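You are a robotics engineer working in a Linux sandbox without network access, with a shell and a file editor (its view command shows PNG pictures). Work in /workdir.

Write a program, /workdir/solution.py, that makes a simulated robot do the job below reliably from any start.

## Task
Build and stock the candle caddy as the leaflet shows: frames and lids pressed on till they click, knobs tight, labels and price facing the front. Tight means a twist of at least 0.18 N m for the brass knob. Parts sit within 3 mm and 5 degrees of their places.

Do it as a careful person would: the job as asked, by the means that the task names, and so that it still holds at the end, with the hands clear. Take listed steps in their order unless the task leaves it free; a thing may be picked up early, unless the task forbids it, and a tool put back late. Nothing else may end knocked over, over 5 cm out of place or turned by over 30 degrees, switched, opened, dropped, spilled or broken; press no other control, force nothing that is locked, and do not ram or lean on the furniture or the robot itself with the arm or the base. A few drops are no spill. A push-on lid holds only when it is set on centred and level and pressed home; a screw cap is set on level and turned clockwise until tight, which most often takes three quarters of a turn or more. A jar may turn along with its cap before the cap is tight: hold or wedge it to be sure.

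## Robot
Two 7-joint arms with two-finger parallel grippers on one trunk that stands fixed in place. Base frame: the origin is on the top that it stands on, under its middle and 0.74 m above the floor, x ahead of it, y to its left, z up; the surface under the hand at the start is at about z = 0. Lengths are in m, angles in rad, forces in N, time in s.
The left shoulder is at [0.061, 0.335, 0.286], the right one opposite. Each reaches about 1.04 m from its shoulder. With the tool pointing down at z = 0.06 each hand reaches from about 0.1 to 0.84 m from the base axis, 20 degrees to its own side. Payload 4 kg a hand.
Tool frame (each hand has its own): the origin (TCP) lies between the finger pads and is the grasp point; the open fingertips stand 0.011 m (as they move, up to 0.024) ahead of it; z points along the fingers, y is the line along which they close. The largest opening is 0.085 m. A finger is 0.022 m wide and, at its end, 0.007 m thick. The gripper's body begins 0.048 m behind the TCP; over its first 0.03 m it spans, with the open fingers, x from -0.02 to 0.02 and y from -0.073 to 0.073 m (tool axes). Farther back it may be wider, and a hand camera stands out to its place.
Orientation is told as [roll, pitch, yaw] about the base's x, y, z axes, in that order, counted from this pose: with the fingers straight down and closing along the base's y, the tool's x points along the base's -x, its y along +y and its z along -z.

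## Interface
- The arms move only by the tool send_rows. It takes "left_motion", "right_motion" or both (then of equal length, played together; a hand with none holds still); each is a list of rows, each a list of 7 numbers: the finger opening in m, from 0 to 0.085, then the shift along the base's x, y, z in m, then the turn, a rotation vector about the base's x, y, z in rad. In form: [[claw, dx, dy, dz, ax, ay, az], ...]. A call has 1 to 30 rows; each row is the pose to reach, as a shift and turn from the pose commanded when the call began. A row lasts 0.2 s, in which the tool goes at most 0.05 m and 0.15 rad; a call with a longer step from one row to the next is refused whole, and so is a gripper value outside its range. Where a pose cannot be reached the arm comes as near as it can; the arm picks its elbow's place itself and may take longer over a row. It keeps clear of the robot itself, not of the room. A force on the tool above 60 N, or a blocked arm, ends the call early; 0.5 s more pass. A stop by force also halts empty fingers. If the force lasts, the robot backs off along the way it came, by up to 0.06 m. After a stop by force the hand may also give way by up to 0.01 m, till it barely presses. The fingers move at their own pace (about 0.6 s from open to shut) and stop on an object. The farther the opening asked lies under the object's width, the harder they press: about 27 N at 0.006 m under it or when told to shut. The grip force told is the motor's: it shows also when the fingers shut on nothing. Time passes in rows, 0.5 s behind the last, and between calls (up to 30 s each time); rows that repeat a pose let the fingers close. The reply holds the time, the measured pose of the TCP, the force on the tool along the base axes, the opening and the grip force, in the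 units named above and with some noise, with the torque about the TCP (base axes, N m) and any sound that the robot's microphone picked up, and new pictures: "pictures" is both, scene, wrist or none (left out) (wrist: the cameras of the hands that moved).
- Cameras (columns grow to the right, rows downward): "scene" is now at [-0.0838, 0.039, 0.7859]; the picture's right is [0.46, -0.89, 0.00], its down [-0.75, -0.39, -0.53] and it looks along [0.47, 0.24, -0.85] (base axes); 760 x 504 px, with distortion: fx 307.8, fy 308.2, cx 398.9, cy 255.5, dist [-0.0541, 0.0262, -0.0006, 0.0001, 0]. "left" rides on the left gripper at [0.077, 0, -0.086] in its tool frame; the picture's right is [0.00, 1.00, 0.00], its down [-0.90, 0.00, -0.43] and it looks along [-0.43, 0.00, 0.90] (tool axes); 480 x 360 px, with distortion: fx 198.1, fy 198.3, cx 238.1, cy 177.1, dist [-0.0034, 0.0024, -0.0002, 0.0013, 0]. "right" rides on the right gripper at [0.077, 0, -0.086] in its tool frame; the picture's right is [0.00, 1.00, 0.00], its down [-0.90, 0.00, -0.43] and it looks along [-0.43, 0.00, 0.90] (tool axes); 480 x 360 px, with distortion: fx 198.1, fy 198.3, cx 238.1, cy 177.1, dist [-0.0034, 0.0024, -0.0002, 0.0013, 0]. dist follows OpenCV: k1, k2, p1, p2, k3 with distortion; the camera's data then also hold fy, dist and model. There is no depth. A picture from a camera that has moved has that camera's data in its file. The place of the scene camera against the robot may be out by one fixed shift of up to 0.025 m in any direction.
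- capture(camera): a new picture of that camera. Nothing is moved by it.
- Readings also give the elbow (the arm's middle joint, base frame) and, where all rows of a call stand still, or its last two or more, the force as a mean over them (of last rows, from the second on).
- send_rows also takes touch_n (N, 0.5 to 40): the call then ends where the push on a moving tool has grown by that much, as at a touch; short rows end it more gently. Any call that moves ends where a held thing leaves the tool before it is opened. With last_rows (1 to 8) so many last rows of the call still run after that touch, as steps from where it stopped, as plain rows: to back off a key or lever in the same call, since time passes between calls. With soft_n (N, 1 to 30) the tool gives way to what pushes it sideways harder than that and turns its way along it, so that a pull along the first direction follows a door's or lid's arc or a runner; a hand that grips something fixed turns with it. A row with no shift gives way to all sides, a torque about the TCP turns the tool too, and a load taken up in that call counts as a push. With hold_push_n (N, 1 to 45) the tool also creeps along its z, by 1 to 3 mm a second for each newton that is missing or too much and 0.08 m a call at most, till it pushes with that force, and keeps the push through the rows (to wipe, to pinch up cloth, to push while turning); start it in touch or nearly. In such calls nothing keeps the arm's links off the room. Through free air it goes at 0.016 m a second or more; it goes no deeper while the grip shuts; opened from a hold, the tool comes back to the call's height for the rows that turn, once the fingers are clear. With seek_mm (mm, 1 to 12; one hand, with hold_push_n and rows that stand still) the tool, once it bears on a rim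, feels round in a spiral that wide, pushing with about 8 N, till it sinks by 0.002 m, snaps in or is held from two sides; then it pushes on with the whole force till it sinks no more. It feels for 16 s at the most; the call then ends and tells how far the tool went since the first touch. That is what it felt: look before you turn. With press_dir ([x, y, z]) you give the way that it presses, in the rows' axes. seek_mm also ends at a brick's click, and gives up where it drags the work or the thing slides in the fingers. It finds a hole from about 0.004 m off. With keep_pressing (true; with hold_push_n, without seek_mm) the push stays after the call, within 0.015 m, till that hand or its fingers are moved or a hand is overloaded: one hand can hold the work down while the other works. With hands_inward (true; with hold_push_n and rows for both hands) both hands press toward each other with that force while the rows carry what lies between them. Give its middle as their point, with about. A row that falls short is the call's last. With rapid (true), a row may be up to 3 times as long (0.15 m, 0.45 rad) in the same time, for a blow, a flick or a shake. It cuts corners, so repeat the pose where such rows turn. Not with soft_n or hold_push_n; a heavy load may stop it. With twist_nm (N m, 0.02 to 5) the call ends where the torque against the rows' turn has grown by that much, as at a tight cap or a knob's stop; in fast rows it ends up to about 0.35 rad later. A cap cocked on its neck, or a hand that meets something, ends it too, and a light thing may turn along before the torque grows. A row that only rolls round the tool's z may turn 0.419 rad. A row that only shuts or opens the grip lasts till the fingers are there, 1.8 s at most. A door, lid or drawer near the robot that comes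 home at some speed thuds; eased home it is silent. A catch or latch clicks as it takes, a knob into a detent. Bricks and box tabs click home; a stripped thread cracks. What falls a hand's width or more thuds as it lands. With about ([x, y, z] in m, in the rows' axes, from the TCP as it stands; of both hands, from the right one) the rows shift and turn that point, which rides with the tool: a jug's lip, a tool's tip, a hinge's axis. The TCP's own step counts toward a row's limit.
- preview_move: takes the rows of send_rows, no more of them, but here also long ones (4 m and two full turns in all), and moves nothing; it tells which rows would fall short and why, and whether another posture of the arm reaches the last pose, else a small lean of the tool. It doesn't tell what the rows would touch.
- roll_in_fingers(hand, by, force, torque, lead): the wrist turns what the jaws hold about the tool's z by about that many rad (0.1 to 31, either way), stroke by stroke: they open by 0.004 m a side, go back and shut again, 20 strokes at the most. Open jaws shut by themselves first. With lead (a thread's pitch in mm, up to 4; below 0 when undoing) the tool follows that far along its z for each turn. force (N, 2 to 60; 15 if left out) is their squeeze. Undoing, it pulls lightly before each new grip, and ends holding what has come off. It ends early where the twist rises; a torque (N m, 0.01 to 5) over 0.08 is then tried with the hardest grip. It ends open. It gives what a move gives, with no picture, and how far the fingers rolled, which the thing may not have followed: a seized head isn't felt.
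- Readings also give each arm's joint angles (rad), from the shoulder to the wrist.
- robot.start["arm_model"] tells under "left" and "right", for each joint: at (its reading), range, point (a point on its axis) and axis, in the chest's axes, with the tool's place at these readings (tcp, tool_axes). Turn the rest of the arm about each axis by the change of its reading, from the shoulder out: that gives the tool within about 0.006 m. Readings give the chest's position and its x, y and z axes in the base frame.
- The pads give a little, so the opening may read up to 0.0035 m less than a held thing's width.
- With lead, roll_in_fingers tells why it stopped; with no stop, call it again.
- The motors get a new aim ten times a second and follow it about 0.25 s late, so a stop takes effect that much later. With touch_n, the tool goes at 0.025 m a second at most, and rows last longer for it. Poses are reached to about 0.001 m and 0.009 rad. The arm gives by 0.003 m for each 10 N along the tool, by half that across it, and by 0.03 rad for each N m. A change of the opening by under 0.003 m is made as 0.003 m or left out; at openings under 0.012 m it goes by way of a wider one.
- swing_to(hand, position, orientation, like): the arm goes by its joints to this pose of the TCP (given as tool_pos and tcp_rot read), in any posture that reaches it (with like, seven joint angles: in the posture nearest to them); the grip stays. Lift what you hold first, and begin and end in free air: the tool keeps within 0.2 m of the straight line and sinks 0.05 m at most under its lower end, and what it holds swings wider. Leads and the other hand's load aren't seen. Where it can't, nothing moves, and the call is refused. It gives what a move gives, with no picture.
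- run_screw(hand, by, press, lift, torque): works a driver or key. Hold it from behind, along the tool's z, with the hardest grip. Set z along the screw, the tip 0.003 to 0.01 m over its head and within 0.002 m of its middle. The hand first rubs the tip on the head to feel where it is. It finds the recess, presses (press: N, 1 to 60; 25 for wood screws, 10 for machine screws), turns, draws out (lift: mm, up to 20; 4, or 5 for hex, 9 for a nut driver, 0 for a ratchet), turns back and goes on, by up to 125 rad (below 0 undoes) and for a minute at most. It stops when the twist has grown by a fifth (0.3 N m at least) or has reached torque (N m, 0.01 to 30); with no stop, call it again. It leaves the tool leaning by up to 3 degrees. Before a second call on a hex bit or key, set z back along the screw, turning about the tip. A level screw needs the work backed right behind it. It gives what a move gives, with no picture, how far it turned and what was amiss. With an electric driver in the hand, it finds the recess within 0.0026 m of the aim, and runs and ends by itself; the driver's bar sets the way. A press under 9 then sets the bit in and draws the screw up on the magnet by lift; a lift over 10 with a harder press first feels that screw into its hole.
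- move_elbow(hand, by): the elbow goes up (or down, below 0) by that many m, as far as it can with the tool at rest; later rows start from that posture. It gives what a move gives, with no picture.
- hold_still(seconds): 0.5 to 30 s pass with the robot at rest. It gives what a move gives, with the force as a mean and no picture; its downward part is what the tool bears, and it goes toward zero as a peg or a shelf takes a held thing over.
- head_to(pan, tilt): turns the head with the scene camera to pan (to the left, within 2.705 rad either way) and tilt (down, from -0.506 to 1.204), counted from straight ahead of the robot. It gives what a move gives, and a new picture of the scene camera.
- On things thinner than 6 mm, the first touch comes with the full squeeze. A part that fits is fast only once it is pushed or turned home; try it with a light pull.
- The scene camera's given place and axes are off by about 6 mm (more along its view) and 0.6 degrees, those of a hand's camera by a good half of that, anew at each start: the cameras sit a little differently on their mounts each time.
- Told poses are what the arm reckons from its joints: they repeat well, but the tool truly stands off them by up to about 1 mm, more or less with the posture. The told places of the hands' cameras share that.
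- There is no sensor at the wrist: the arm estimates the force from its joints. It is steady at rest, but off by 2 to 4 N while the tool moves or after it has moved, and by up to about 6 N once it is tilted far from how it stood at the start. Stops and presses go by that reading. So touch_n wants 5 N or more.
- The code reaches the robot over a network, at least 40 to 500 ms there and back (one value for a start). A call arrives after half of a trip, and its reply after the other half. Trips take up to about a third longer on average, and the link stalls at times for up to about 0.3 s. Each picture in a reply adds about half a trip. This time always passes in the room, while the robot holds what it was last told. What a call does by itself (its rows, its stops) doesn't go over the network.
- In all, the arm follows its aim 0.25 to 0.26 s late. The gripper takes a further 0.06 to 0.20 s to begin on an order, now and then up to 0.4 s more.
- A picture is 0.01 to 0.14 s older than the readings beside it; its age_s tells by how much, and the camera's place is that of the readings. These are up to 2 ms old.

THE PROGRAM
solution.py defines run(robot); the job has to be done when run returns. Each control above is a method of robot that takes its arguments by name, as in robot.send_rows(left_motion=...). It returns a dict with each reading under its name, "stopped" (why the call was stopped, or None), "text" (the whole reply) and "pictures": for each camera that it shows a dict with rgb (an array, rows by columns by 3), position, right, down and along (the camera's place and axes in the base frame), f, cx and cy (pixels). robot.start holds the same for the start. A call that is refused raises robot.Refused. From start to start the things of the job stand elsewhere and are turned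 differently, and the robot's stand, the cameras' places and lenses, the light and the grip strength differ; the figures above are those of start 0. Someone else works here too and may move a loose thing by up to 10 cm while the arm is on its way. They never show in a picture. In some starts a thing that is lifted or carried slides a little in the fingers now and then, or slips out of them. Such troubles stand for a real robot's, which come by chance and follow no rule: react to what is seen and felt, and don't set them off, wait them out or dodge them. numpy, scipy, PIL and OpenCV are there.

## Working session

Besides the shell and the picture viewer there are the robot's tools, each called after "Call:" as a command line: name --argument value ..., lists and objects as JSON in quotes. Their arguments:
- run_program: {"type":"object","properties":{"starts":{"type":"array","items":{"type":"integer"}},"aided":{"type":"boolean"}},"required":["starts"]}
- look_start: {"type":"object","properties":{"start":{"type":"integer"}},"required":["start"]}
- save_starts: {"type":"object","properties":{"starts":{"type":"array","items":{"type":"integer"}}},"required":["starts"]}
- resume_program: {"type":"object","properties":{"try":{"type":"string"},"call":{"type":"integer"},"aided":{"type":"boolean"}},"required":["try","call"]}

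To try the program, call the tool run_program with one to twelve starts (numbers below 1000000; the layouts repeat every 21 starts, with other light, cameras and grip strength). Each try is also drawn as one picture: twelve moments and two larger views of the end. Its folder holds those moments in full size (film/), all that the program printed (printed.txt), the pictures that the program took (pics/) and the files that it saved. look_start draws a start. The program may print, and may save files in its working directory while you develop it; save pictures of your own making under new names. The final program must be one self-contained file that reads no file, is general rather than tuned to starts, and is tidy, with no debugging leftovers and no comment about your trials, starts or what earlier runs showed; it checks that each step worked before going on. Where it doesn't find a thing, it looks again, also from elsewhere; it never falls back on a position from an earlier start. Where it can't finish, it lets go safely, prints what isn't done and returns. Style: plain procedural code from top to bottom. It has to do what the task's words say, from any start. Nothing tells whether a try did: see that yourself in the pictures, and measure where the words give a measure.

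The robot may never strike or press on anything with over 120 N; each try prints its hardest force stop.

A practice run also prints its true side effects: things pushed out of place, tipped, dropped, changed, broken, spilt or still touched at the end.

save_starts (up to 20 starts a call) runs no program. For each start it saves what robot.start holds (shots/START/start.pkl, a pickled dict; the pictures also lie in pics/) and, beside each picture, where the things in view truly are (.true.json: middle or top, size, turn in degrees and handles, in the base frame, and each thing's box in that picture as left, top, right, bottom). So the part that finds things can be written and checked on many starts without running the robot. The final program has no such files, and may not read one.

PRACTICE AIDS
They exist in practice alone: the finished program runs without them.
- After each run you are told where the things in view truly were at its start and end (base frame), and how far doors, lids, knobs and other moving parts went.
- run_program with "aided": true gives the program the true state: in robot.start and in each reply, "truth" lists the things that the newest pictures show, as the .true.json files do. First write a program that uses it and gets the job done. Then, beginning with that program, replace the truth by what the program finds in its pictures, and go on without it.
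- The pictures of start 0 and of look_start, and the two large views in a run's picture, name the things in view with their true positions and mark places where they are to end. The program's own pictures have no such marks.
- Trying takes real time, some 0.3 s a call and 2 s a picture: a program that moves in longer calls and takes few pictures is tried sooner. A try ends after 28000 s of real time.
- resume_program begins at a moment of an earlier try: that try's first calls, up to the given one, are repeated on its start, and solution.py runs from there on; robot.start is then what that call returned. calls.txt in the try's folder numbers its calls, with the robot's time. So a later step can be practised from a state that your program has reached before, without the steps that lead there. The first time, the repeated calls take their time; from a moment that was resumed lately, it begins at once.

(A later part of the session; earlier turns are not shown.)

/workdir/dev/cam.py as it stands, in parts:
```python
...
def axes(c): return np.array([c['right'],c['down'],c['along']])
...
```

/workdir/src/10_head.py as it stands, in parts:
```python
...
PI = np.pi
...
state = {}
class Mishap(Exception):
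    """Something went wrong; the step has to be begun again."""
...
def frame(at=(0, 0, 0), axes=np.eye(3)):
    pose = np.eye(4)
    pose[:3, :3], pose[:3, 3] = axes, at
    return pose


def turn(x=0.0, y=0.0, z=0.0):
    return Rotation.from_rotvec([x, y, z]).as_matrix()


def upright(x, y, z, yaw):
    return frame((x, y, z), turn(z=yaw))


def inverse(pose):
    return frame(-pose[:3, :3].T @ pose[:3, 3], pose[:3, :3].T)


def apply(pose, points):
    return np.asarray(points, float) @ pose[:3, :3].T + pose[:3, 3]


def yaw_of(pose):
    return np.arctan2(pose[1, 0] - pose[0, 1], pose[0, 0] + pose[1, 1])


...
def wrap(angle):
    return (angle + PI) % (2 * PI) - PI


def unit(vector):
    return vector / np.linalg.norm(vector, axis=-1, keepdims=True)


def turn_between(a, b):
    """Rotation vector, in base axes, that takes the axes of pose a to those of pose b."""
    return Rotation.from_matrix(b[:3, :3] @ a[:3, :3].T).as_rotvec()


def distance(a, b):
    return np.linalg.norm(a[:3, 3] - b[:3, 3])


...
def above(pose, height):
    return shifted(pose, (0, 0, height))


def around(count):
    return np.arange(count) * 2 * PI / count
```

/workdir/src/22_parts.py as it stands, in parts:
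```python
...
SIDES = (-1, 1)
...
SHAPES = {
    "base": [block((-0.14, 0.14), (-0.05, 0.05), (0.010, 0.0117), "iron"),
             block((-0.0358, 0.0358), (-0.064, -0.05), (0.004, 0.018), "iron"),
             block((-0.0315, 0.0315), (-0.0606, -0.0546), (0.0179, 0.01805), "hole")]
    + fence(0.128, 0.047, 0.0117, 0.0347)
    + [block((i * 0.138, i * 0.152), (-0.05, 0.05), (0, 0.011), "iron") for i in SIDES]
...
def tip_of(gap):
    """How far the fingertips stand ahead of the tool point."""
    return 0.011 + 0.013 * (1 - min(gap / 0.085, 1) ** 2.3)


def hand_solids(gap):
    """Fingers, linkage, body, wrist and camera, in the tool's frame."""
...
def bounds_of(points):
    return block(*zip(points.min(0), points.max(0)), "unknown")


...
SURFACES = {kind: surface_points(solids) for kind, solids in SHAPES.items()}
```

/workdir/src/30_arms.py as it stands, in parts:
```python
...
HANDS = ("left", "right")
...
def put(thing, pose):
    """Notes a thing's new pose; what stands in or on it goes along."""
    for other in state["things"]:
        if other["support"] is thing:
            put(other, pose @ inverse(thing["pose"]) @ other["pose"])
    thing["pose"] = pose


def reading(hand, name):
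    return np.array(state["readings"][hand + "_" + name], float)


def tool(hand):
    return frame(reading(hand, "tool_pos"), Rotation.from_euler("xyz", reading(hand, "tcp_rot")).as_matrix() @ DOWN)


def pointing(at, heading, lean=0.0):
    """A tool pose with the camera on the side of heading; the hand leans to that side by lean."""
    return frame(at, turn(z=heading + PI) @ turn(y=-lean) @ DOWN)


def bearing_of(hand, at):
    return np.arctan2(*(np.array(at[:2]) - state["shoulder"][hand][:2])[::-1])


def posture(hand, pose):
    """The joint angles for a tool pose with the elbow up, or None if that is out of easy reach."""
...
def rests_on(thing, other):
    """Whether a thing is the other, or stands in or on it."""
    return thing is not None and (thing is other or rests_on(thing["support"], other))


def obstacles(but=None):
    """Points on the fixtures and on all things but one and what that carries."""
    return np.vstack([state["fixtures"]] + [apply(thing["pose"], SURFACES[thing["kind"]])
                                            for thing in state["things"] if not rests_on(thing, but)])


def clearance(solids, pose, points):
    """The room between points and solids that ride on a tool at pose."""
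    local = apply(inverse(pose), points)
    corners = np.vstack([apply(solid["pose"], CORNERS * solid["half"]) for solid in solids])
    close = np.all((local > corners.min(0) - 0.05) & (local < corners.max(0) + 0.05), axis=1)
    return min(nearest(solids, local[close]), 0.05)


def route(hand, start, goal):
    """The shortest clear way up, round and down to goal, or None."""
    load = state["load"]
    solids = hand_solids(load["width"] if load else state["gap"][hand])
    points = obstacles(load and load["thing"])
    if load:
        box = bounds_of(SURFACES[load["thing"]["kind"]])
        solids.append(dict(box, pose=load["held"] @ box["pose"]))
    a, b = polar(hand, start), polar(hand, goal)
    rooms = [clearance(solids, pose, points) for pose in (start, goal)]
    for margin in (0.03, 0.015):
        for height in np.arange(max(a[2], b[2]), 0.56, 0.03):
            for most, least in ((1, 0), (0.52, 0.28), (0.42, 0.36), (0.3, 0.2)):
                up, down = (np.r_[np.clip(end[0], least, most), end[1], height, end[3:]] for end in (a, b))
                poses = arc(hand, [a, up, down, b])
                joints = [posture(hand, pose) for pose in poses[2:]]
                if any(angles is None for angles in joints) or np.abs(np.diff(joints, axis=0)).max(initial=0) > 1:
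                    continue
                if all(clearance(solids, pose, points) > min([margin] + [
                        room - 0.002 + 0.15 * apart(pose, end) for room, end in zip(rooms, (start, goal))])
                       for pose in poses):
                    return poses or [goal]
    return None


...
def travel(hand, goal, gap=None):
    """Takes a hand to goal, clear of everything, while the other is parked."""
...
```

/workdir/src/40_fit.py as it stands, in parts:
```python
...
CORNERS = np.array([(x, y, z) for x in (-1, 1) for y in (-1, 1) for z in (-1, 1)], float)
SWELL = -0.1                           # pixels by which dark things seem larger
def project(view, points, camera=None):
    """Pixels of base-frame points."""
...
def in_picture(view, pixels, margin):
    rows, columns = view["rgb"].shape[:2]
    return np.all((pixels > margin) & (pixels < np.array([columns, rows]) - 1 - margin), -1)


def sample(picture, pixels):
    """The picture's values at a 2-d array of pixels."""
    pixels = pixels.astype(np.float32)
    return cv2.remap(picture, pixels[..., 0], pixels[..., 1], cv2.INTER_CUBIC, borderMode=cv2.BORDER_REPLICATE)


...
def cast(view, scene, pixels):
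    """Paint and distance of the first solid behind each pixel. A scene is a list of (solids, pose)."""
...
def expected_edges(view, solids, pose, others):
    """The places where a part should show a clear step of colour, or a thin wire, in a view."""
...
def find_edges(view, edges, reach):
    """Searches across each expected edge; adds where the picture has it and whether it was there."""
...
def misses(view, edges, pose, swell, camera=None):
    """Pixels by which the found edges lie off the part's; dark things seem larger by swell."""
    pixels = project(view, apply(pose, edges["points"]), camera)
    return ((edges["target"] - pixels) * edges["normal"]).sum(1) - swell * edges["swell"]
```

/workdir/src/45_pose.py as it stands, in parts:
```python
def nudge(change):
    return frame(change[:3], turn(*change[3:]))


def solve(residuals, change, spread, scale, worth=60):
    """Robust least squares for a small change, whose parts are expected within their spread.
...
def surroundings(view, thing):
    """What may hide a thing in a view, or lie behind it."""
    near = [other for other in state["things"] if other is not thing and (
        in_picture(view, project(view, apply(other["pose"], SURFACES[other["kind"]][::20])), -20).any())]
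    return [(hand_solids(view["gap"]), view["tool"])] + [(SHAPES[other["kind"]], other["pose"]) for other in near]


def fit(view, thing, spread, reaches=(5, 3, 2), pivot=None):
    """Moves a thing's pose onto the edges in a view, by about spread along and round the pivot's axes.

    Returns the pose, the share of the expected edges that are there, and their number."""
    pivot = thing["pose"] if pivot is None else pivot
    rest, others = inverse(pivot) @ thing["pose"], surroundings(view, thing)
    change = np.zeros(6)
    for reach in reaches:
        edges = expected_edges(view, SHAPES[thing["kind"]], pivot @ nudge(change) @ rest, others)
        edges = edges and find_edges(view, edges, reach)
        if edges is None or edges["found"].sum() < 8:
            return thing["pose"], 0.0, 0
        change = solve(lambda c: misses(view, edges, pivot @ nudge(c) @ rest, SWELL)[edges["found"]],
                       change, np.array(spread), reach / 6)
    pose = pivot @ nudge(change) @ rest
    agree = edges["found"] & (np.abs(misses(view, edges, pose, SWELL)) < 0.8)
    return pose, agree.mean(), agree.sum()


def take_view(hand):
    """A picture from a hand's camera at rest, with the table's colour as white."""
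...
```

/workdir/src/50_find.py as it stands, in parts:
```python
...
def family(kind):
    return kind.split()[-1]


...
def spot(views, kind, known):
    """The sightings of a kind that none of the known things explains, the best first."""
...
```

```bash
cd /workdir
cat > src/55_look.py <<'E'

# ---------------------------------------------------------------- looking at things

ON_TABLE = {"base": 1, "tier": 1, "bar": 1, "rack": 1, "lid": 5, "stand": 1, "knob": 2,
            "green candle": 2, "brown candle": 3}
IN_HOLDERS = {"rack": [("frame", (x, 0, 0.006)) for x in (-0.045, 0.045)], "stand": [("sign", (0, 0, 0.006))]}
FIXED = 1e-5
STANDING = (0.008, 0.008, FIXED, FIXED, FIXED, 0.1)
LEAST_AGREEMENT = 0.55


def home_in(view, thing, spread, pivot=None):
    """Fits a thing to a view, if need be from several first guesses. Returns its pose, or None if it isn't there."""
    pivot = thing["pose"] if pivot is None else pivot
    steps = [step for step in CORNERS[:, None] * np.array(spread[:3]) * [[0.5], [1.2]] for step in step]
    steps += [sign * step for step in np.diag(spread[:3]) for sign in (-1.7, -0.8, 0.8, 1.7)]
    guesses = [np.zeros(3)]
    for step in sorted(steps, key=np.linalg.norm):
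        if np.linalg.norm(guesses - step, axis=1).min() > 0.003:
            guesses.append(step)
    best = (thing["pose"], 0.0, 0)
    for step in guesses:
        start = pivot @ frame(step)
        result = fit(view, thing, start @ inverse(pivot) @ thing["pose"], spread, start)
        best = max(best, result, key=lambda r: r[1] * min(r[2], 30))
        if best[1] > 0.75 and best[2] >= 15:
            break
    return best[0] if best[1] > LEAST_AGREEMENT and best[2] >= 10 else None


def sight(view, thing, spread=STANDING, pivot=None):
    """Corrects a thing's pose by a view; a thing that isn't there counts as lost."""
    pose = home_in(view, thing, spread, pivot)
    if pose is None:
        root = thing
        while root["support"]:
            root = root["support"]
        root["lost"] = True
        raise Mishap(f"the {thing['kind']} is not where it was")
    put(thing, pose)


def viewpoints(hand, at, away, leans):
    """Clear tool poses, all round, from which a hand's camera sees a point."""
    target = np.array([0.077, 0, -0.086]) + away * np.array([-np.sin(0.35), 0, np.cos(0.35)])
    solids, points = moving_solids(hand), obstacles(state["load"] and state["load"]["thing"])
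    poses = [pointing(at, heading, lean) @ frame(-target) for lean in leans for heading in around(16)]
    return [pose for pose in poses if posture(hand, pose) is not None and clearance(solids, pose, points) > 0.025]


def overviews(hand):
    """Takes views of the whole table, ring by ring, and yields all views so far after each ring."""
    views = []
    for radius, bearings in ((0.42, (1.1, 0.5, -0.1, -0.7, -1.25)), (0.27, (-1.0, -0.3, 0.4, 1.1)),
                             (0.54, (0.8, 0.2, -0.4, -1.0))):
        for bearing in bearings:
            bearing = bearing if hand == "left" else 0.7 - bearing / 2
            at = state["shoulder"][hand][:2] + radius * np.array([np.cos(bearing), np.sin(bearing)])
            travel(hand, pointing((*at, 0.4), bearing, -0.12))
            views.append(take_view(hand))
        yield views


def survey():
    """Finds all parts, and notes what else the hands have to keep clear of."""
    for views in overviews("left"):
        found = []
        for kind, count in ON_TABLE.items():
            found += [{"kind": kind, "pose": pose, "support": None} for pose in spot(views, kind, found)[:count]]
        if len(found) == sum(ON_TABLE.values()):
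            break
    else:
        raise Mishap("some parts are not to be seen")
    state["things"] = found + [{"kind": kind, "pose": holder["pose"] @ frame(at), "support": holder}
                               for holder in found for kind, at in IN_HOLDERS.get(holder["kind"], [])]
    places = np.array([thing["pose"][:2, 3] for thing in found])
    state["table"] = cv2.convexHull(places.astype(np.float32))

    # The leaflet leans back behind the parts that stand beside the left arm.
    beside = places[places[:, 1] > state["shoulder"]["left"][1] + 0.06]
    (near, right), rise = beside.min(0), np.linspace(0, 1, 30)
    leaflet = [(near - 0.035 - 0.16 * share, y, 0.26 * share)
               for share in rise for y in np.arange(min(0.4, right - 0.04), 0.86, 0.01)]
    state["fixtures"] = np.vstack([state["fixtures"], leaflet])


def calibrate(hand, base):
    """Finds how a camera truly sits on its hand, from views of the base taken all round."""
    poses = viewpoints(hand, apply(base["pose"], (0, 0, 0.025)), 0.23, (0, -0.4, 0.4))
    chosen = poses[:1]
    while 0 < len(chosen) < 7:
        chosen.append(max(poses, key=lambda pose: min(np.linalg.norm((pose - other)[:3, :3] * (1, 1, 3))
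                                                      for other in chosen)))
    views, places = [], []
    for pose in sorted(chosen, key=lambda pose: posture(hand, pose)[6]):
        travel(hand, pose)
        views.append(take_view(hand))
        sight(views[-1], base)
        places.append(base["pose"])
    change = np.zeros(12)
    for reach in (3, 2):
        edges = [find_edges(view, expected_edges(view, SHAPES["base"], place, surroundings(view, base)), reach)
                 for view, place in zip(views, places)]
        change = solve(lambda c: np.concatenate(
            [misses(view, some, base["pose"] @ nudge(c[6:]), SWELL, view["told"] @ nudge(c[:6]))[some["found"]]
             for view, some in zip(views, edges)]), change,
            np.r_[[0.004] * 3, [0.008] * 3, 0.01, 0.01, FIXED, FIXED, FIXED, 0.1], reach / 6, worth=400)
        views = [dict(view, camera=view["told"] @ nudge(change[:6])) for view in views]
        places = [base["pose"] @ nudge(change[6:])] * len(views)
    if not views or max(distance(fit(view, base, places[0], STANDING)[0], places[0]) for view in views) > 0.002:
        raise Mishap(f"the views of the {hand} camera do not agree")
    state["mount"][hand] = nudge(change[:6])
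    put(base, places[0])


def search(hand, thing):
    """Finds a thing again that has been moved or dropped: first from close by, then from all over the table."""
    known = [other for other in state["things"] if not rests_on(other, thing)]

    def closer_views():
        views = []
        for side in (0, 2.1, -2.1):
            poses = viewpoints(hand, (*thing["pose"][:2, 3], 0), 0.42, (0, -0.3))
            if poses:
                travel(hand, min(poses, key=lambda pose: abs(wrap(heading_of(pose) - heading_of(tool(hand)) - side))))
                views.append(take_view(hand))
                yield views
        yield from overviews(hand)

    for views in closer_views():
        poses = spot(views, thing["kind"], known)
        if poses:
            flips = (0, PI) if thing["kind"] in ("stand", "rack") else (0,)
            put(thing, min((poses[0] @ frame(axes=turn(z=flip)) for flip in flips),
                           key=lambda pose: np.linalg.norm(turn_between(pose, thing["pose"]))))
            thing["lost"] = False
            return
    raise Mishap(f"the {thing['kind']} is nowhere to be seen")


def colours_at(view, thing, points, normals):
    """The colours at a 2-d array of points on a thing, and how squarely the view shows each."""
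    world, eye = apply(thing["pose"], points), view["camera"][:3, 3]
    pixels = project(view, world)
    depth = cast(view, [(SHAPES[thing["kind"]], thing["pose"])] + surroundings(view, thing), pixels)[1]
    shown = in_picture(view, pixels, 2) & (depth > np.linalg.norm(world - eye, axis=2) - 0.003)
    facing = (unit(eye - world) * (normals @ thing["pose"][:3, :3].T)).sum(2)
    return sample(view["rgb"], pixels) + 0.02, np.clip(facing - 0.15, 0, 1) * shown


def read_label(views, candle):
    """Turns a candle's pose so that its label faces -y. Returns whether the leaf on the label was measured."""
    angles, heights = np.meshgrid(around(180), np.linspace(0.035, 0.049, 8))
    normals = np.dstack([np.sin(angles), -np.cos(angles), np.zeros_like(angles)])
    strips = [colours_at(view, candle, 0.0235 * normals + heights[..., None] * (0, 0, 1), normals) for view in views]
    lightness = sum(np.clip((colours.mean(2) - 0.4) / 0.08, -1, 1) * np.minimum(weights, 0.1)
                    for colours, weights in strips).mean(0)
    off = np.abs(wrap(angles[0][:, None] - angles[0]))
    middle = np.argmax((lightness * np.clip(4 * (0.92 - off), 0, 1)).sum(1))
    colours, weights = strips[-1]
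    redness = np.log(colours[..., 0] / colours[..., 1]).mean(0)
    direction, measured = angles[0, middle], False
    for _ in range(3):
        off = wrap(angles[0] - direction)
        leaf, flanks = np.abs(off) < 0.4, (np.abs(np.abs(off) - 0.53) < 0.13) & (weights.min(0) > 0)
        if not flanks.any() or weights[:, np.abs(off) < 0.3].min() <= 0 or np.median(colours[:, flanks]) < 0.4:
            break
        excess = np.maximum(redness - np.median(redness[flanks]) - 0.04, 0) * leaf
        measured = excess.max() > 0.08
        if measured:
            direction += (excess * off).sum() / excess.sum()
    candle["pose"] = candle["pose"] @ frame(axes=turn(z=direction))
    return measured


def read_price(views, sign):
    """Turns the sign's pose so that its slate face is at -y. Returns whether a face was seen."""
    x, z = np.meshgrid(np.linspace(-0.025, 0.025, 15), np.linspace(0.016, 0.03, 6))
    for side in SIDES:
        normals = np.dstack([0 * x, side + 0 * x, 0 * x])
        colours, weights = colours_at(views[-1], sign, np.dstack([x, 0.002 * side + 0 * x, z]), normals)
        if (weights > 0.1).mean() > 0.5:
            red, _, blue = np.median(colours[weights > 0.1], axis=0)
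            if (red / blue < 1.35) != (side < 0):
                sign["pose"] = sign["pose"] @ frame(axes=turn(z=PI))
            return True
    return False


def find_front(hand, thing):
    """Looks at a candle or the sign from its likeliest front till that is known. Returns whether it is."""
    read = read_price if thing["kind"] == "sign" else read_label
    poses, views = viewpoints(hand, apply(thing["pose"], (0, 0, 0.035)), 0.21, (0.2, -0.1, -0.4)), []
    while poses and len(views) < 5:
        pose = min(poses, key=lambda pose: abs(wrap(heading_of(pose) - yaw_of(thing["pose"]) + PI / 2))
                   - 0.6 * (pose[:2, 2] @ -pose[:2, 0]))
        poses = [other for other in poses if abs(wrap(heading_of(other) - heading_of(pose))) > 0.3]
        travel(hand, pose)
        views.append(take_view(hand))
        sight(views[-1], thing)
        if read(views, thing):
            return True
    return False
E
python3 - <<'E'
import re
p='/workdir/src/45_pose.py'; s=open(p).read()
s=s.replace('''def fit(view, thing, spread, reaches=(5, 3, 2), pivot=None):
    """Moves a thing's pose onto the edges in a view, by about spread along and round the pivot's axes.

    Returns the pose, the share of the expected edges that are there, and their number."""
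    pivot = thing["pose"] if pivot is None else pivot
    rest, others = inverse(pivot) @ thing["pose"], surroundings(view, thing)
    change = np.zeros(6)
    for reach in reaches:''','''def fit(view, thing, guess, spread, pivot=None):
    """Moves a guess of a thing's pose onto the edges in a view, by about spread along and round the pivot's axes.

    Returns the pose, the share of the expected edges that are there, and their number."""
    pivot = guess if pivot is None else pivot
    rest, others = inverse(pivot) @ guess, surroundings(view, thing)
    change = np.zeros(6)
    for reach in (5, 3, 2):''').replace('return thing["pose"], 0.0, 0','return guess, 0.0, 0')
open(p,'w').write(s)
p='/workdir/src/30_arms.py'; s=open(p).read()
s=s.replace('''def bearing_of(hand, at):
    return np.arctan2(*(np.array(at[:2]) - state["shoulder"][hand][:2])[::-1])
''','''def heading_of(pose):
    return np.arctan2(pose[1, 0], pose[0, 0])
''')
s=s.replace('''def route(hand, start, goal):
    """The shortest clear way up, round and down to goal, or None."""
    load = state["load"]
    solids = hand_solids(load["width"] if load else state["gap"][hand])
    points = obstacles(load and load["thing"])
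    if load:
        box = bounds_of(SURFACES[load["thing"]["kind"]])
        solids.append(dict(box, pose=load["held"] @ box["pose"]))
''','''def moving_solids(hand):
    """A hand and what it holds, in the tool's frame."""
    load = state["load"]
    if not load:
        return hand_solids(state["gap"][hand])
    box = bounds_of(SURFACES[load["thing"]["kind"]])
    return hand_solids(load["width"]) + [dict(box, pose=load["held"] @ box["pose"])]


def route(hand, start, goal):
    """The shortest clear way up, round and down to goal, or None."""
    solids, points = moving_solids(hand), obstacles(state["load"] and state["load"]["thing"])
''')
open(p,'w').write(s)
E
cat > src/60_plan.py <<'E'

# ---------------------------------------------------------------- choosing hand and grip

# How each kind is taken: the point between the pads, the height down to which the fingers reach, the width there,
# the camera's side, in how many directions round the part that grip can be turned, and the leans allowed.
# A part that is even fits its place in each of these directions.
# It is looked at from lift above where it stands, and from hover above its seat; it meets its seat at entry
# above that, and it is in when it has sunk to depth above it.
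def handling(at, lowest, width, heading, directions, leans, even, lift, hover, entry, depth):
    return dict(locals())


LEANS = (0, -0.2, 0.2, -0.4, 0.4, -0.6, 0.6)
HANDLING = {
    "candle": handling((0, 0, 0.046), 0.031, 0.047, -PI / 2, 24, LEANS, False, 0.06, 0.04, 0.008, 0.002),
    "lid": handling((0, 0, 0.012), 0.0045, 0.0485, 0, 16, LEANS[:5], True, 0.07, 0.035, 0.006, 0.0034),
    "frame": handling((0, 0, 0.2), 0.186, 0.016, 0, 2, LEANS[:5], True, 0.085, 0.05, 0.024, 0.012),
    "tier": handling((0, 0, 0.023), 0.006, 0.0595, 0, 2, LEANS[:5], True, 0.08, 0.16, 0.135, 0.01),
    "bar": handling((0.05, 0, 0.009), 0.002, 0.022, 0, 2, LEANS[:5], True, 0.08, 0.06, 0.028, 0.008),
    "knob": handling((0, 0, 0.012), 0.0045, 0.0255, 0, 16, (0,), True, 0.07, 0.04, 0.012, 0.0085),
    "sign": handling((0, -0.004, 0.021), 0.0125, 0.06, -PI / 2, 1, (0.2, 0.3, 0.4, 0.55), False, 0.07, 0.045, 0.01, 0.005),
    "stand": handling((0, 0, 0.011), 0.005, 0.04, 0, 2, LEANS[:5], False, 0.07, 0.05, 0.002, 0.003)}
SPARE = 0.016                          # the fingers open this much wider than what they take


def handling_of(thing):
    return HANDLING[family(thing["kind"])]


def grip_pose(how, direction, lean):
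    """The tool's pose in the frame of the part that it holds."""
    past = (how["at"][2] - how["lowest"] - 0.011 * abs(np.sin(lean))) / np.cos(lean)
    return (frame(axes=turn(z=direction)) @ pointing(how["at"], how["heading"], lean)
            @ frame((0, 0, past - tip_of(how["width"]))))


def strain(hand, pose, rise, solids, points):
    """How awkward it is for a hand to come down to a pose from rise above it; infinite if it can't."""
    low, high = (posture(hand, above(pose, height)) for height in (0, rise))
    if low is None or high is None:
        return np.inf
    room = min(clearance(solids, above(pose, height), points) for height in (0, rise / 2, rise))
    folds = np.array([low[3], high[3]])
    return (np.inf if room < 0.0005 else 0) + 120 * max(0, 0.01 - room) + 2 * max(0, abs(low[6]) - 2.3) \
        + 4 * np.maximum(0, np.maximum(0.75 - folds, folds - 2.35)).max()


def plan(thing, goal):
    """The easiest way to bring a thing to goal: hand, grip, the turn it gets there, and the effort. Or None."""
    how, points = handling_of(thing), obstacles(thing)
    solids, directions = hand_solids(how["width"] + SPARE), around(how["directions"])
    round_about = [points[np.linalg.norm(points[:, :2] - pose[:2, 3], axis=1) < 0.32] for pose in (thing["pose"], goal)]
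    whim = np.random.default_rng(state["mishaps"])     # after mishaps, other ways get their turn
    best = {"effort": np.inf}
    for hand in HANDS:
        for lean in how["leans"]:
            effort = 2 * abs(lean - how["leans"][0]) + 0.8 * (hand in state["parked"]) + 0.4 * (hand == "right")
            luck = whim.uniform(0, 0.3 * state["mishaps"], len(directions))
            if effort >= best["effort"]:
                continue
            grips = [grip_pose(how, direction, lean) for direction in directions]
            take, leave = (np.array([strain(hand, pose @ grip, rise, solids, some) for grip in grips])
                           for pose, rise, some in zip((thing["pose"], goal), (how["lift"], how["hover"]), round_about))
            if family(thing["kind"]) == "candle":
                take += np.minimum(np.abs(wrap(directions)), 1) ** 2 * 1.5     # keep the label in view
            for i, j in np.argwhere(np.isfinite(take[:, None] + leave) & (how["even"] | np.eye(len(grips), dtype=bool))):
                rolls = [reading(hand, "joint angles")[6], posture(hand, thing["pose"] @ grips[i])[6],
                         posture(hand, goal @ grips[j])[6]]
                total = effort + luck[i] + take[i] + leave[j] + np.abs(np.diff(rolls)) @ (0.15, 0.1)
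                if total < best["effort"]:
                    best = {"effort": total, "hand": hand, "grip": grips[i], "spin": grips[j] @ inverse(grips[i])}
    return best if "hand" in best else None


def free_places(thing):
    """Free poses for a thing on the table, those in easiest reach of both arms first."""
    points, box = obstacles(thing), [bounds_of(SURFACES[thing["kind"]])]
    places = [place for place in GRID[::10, ::10].reshape(-1, 2)
              if cv2.pointPolygonTest(state["table"], tuple(place.tolist()), True) > 0]
    for place in sorted(places, key=lambda at: sum((np.linalg.norm(at - shoulder[:2]) - 0.45) ** 2
                                                   for shoulder in state["shoulder"].values())):
        for yaw in around(8):
            pose = upright(*place, 0, yaw)
            if clearance(box, pose, points) > 0.045:
                yield pose


def stopover(mover, thing, goal):
    """A place to which mover can be taken so that thing, which is it or stands in it, can go on to goal."""
    start, best = mover["pose"], (np.inf, None)
    for count, place in enumerate(free_places(mover)):
        first = plan(mover, place)
        if first:
            put(mover, place)
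            second = plan(thing, goal)
            put(mover, start)
            if second and first["effort"] + second["effort"] < best[0]:
                best = (first["effort"] + second["effort"], place)
        if count >= (16 if best[1] is not None else 80):
            break
    if best[1] is None:
        raise Mishap(f"no hand can bring the {thing['kind']} to its place")
    return best[1]
E
```

```text
(no output)
```

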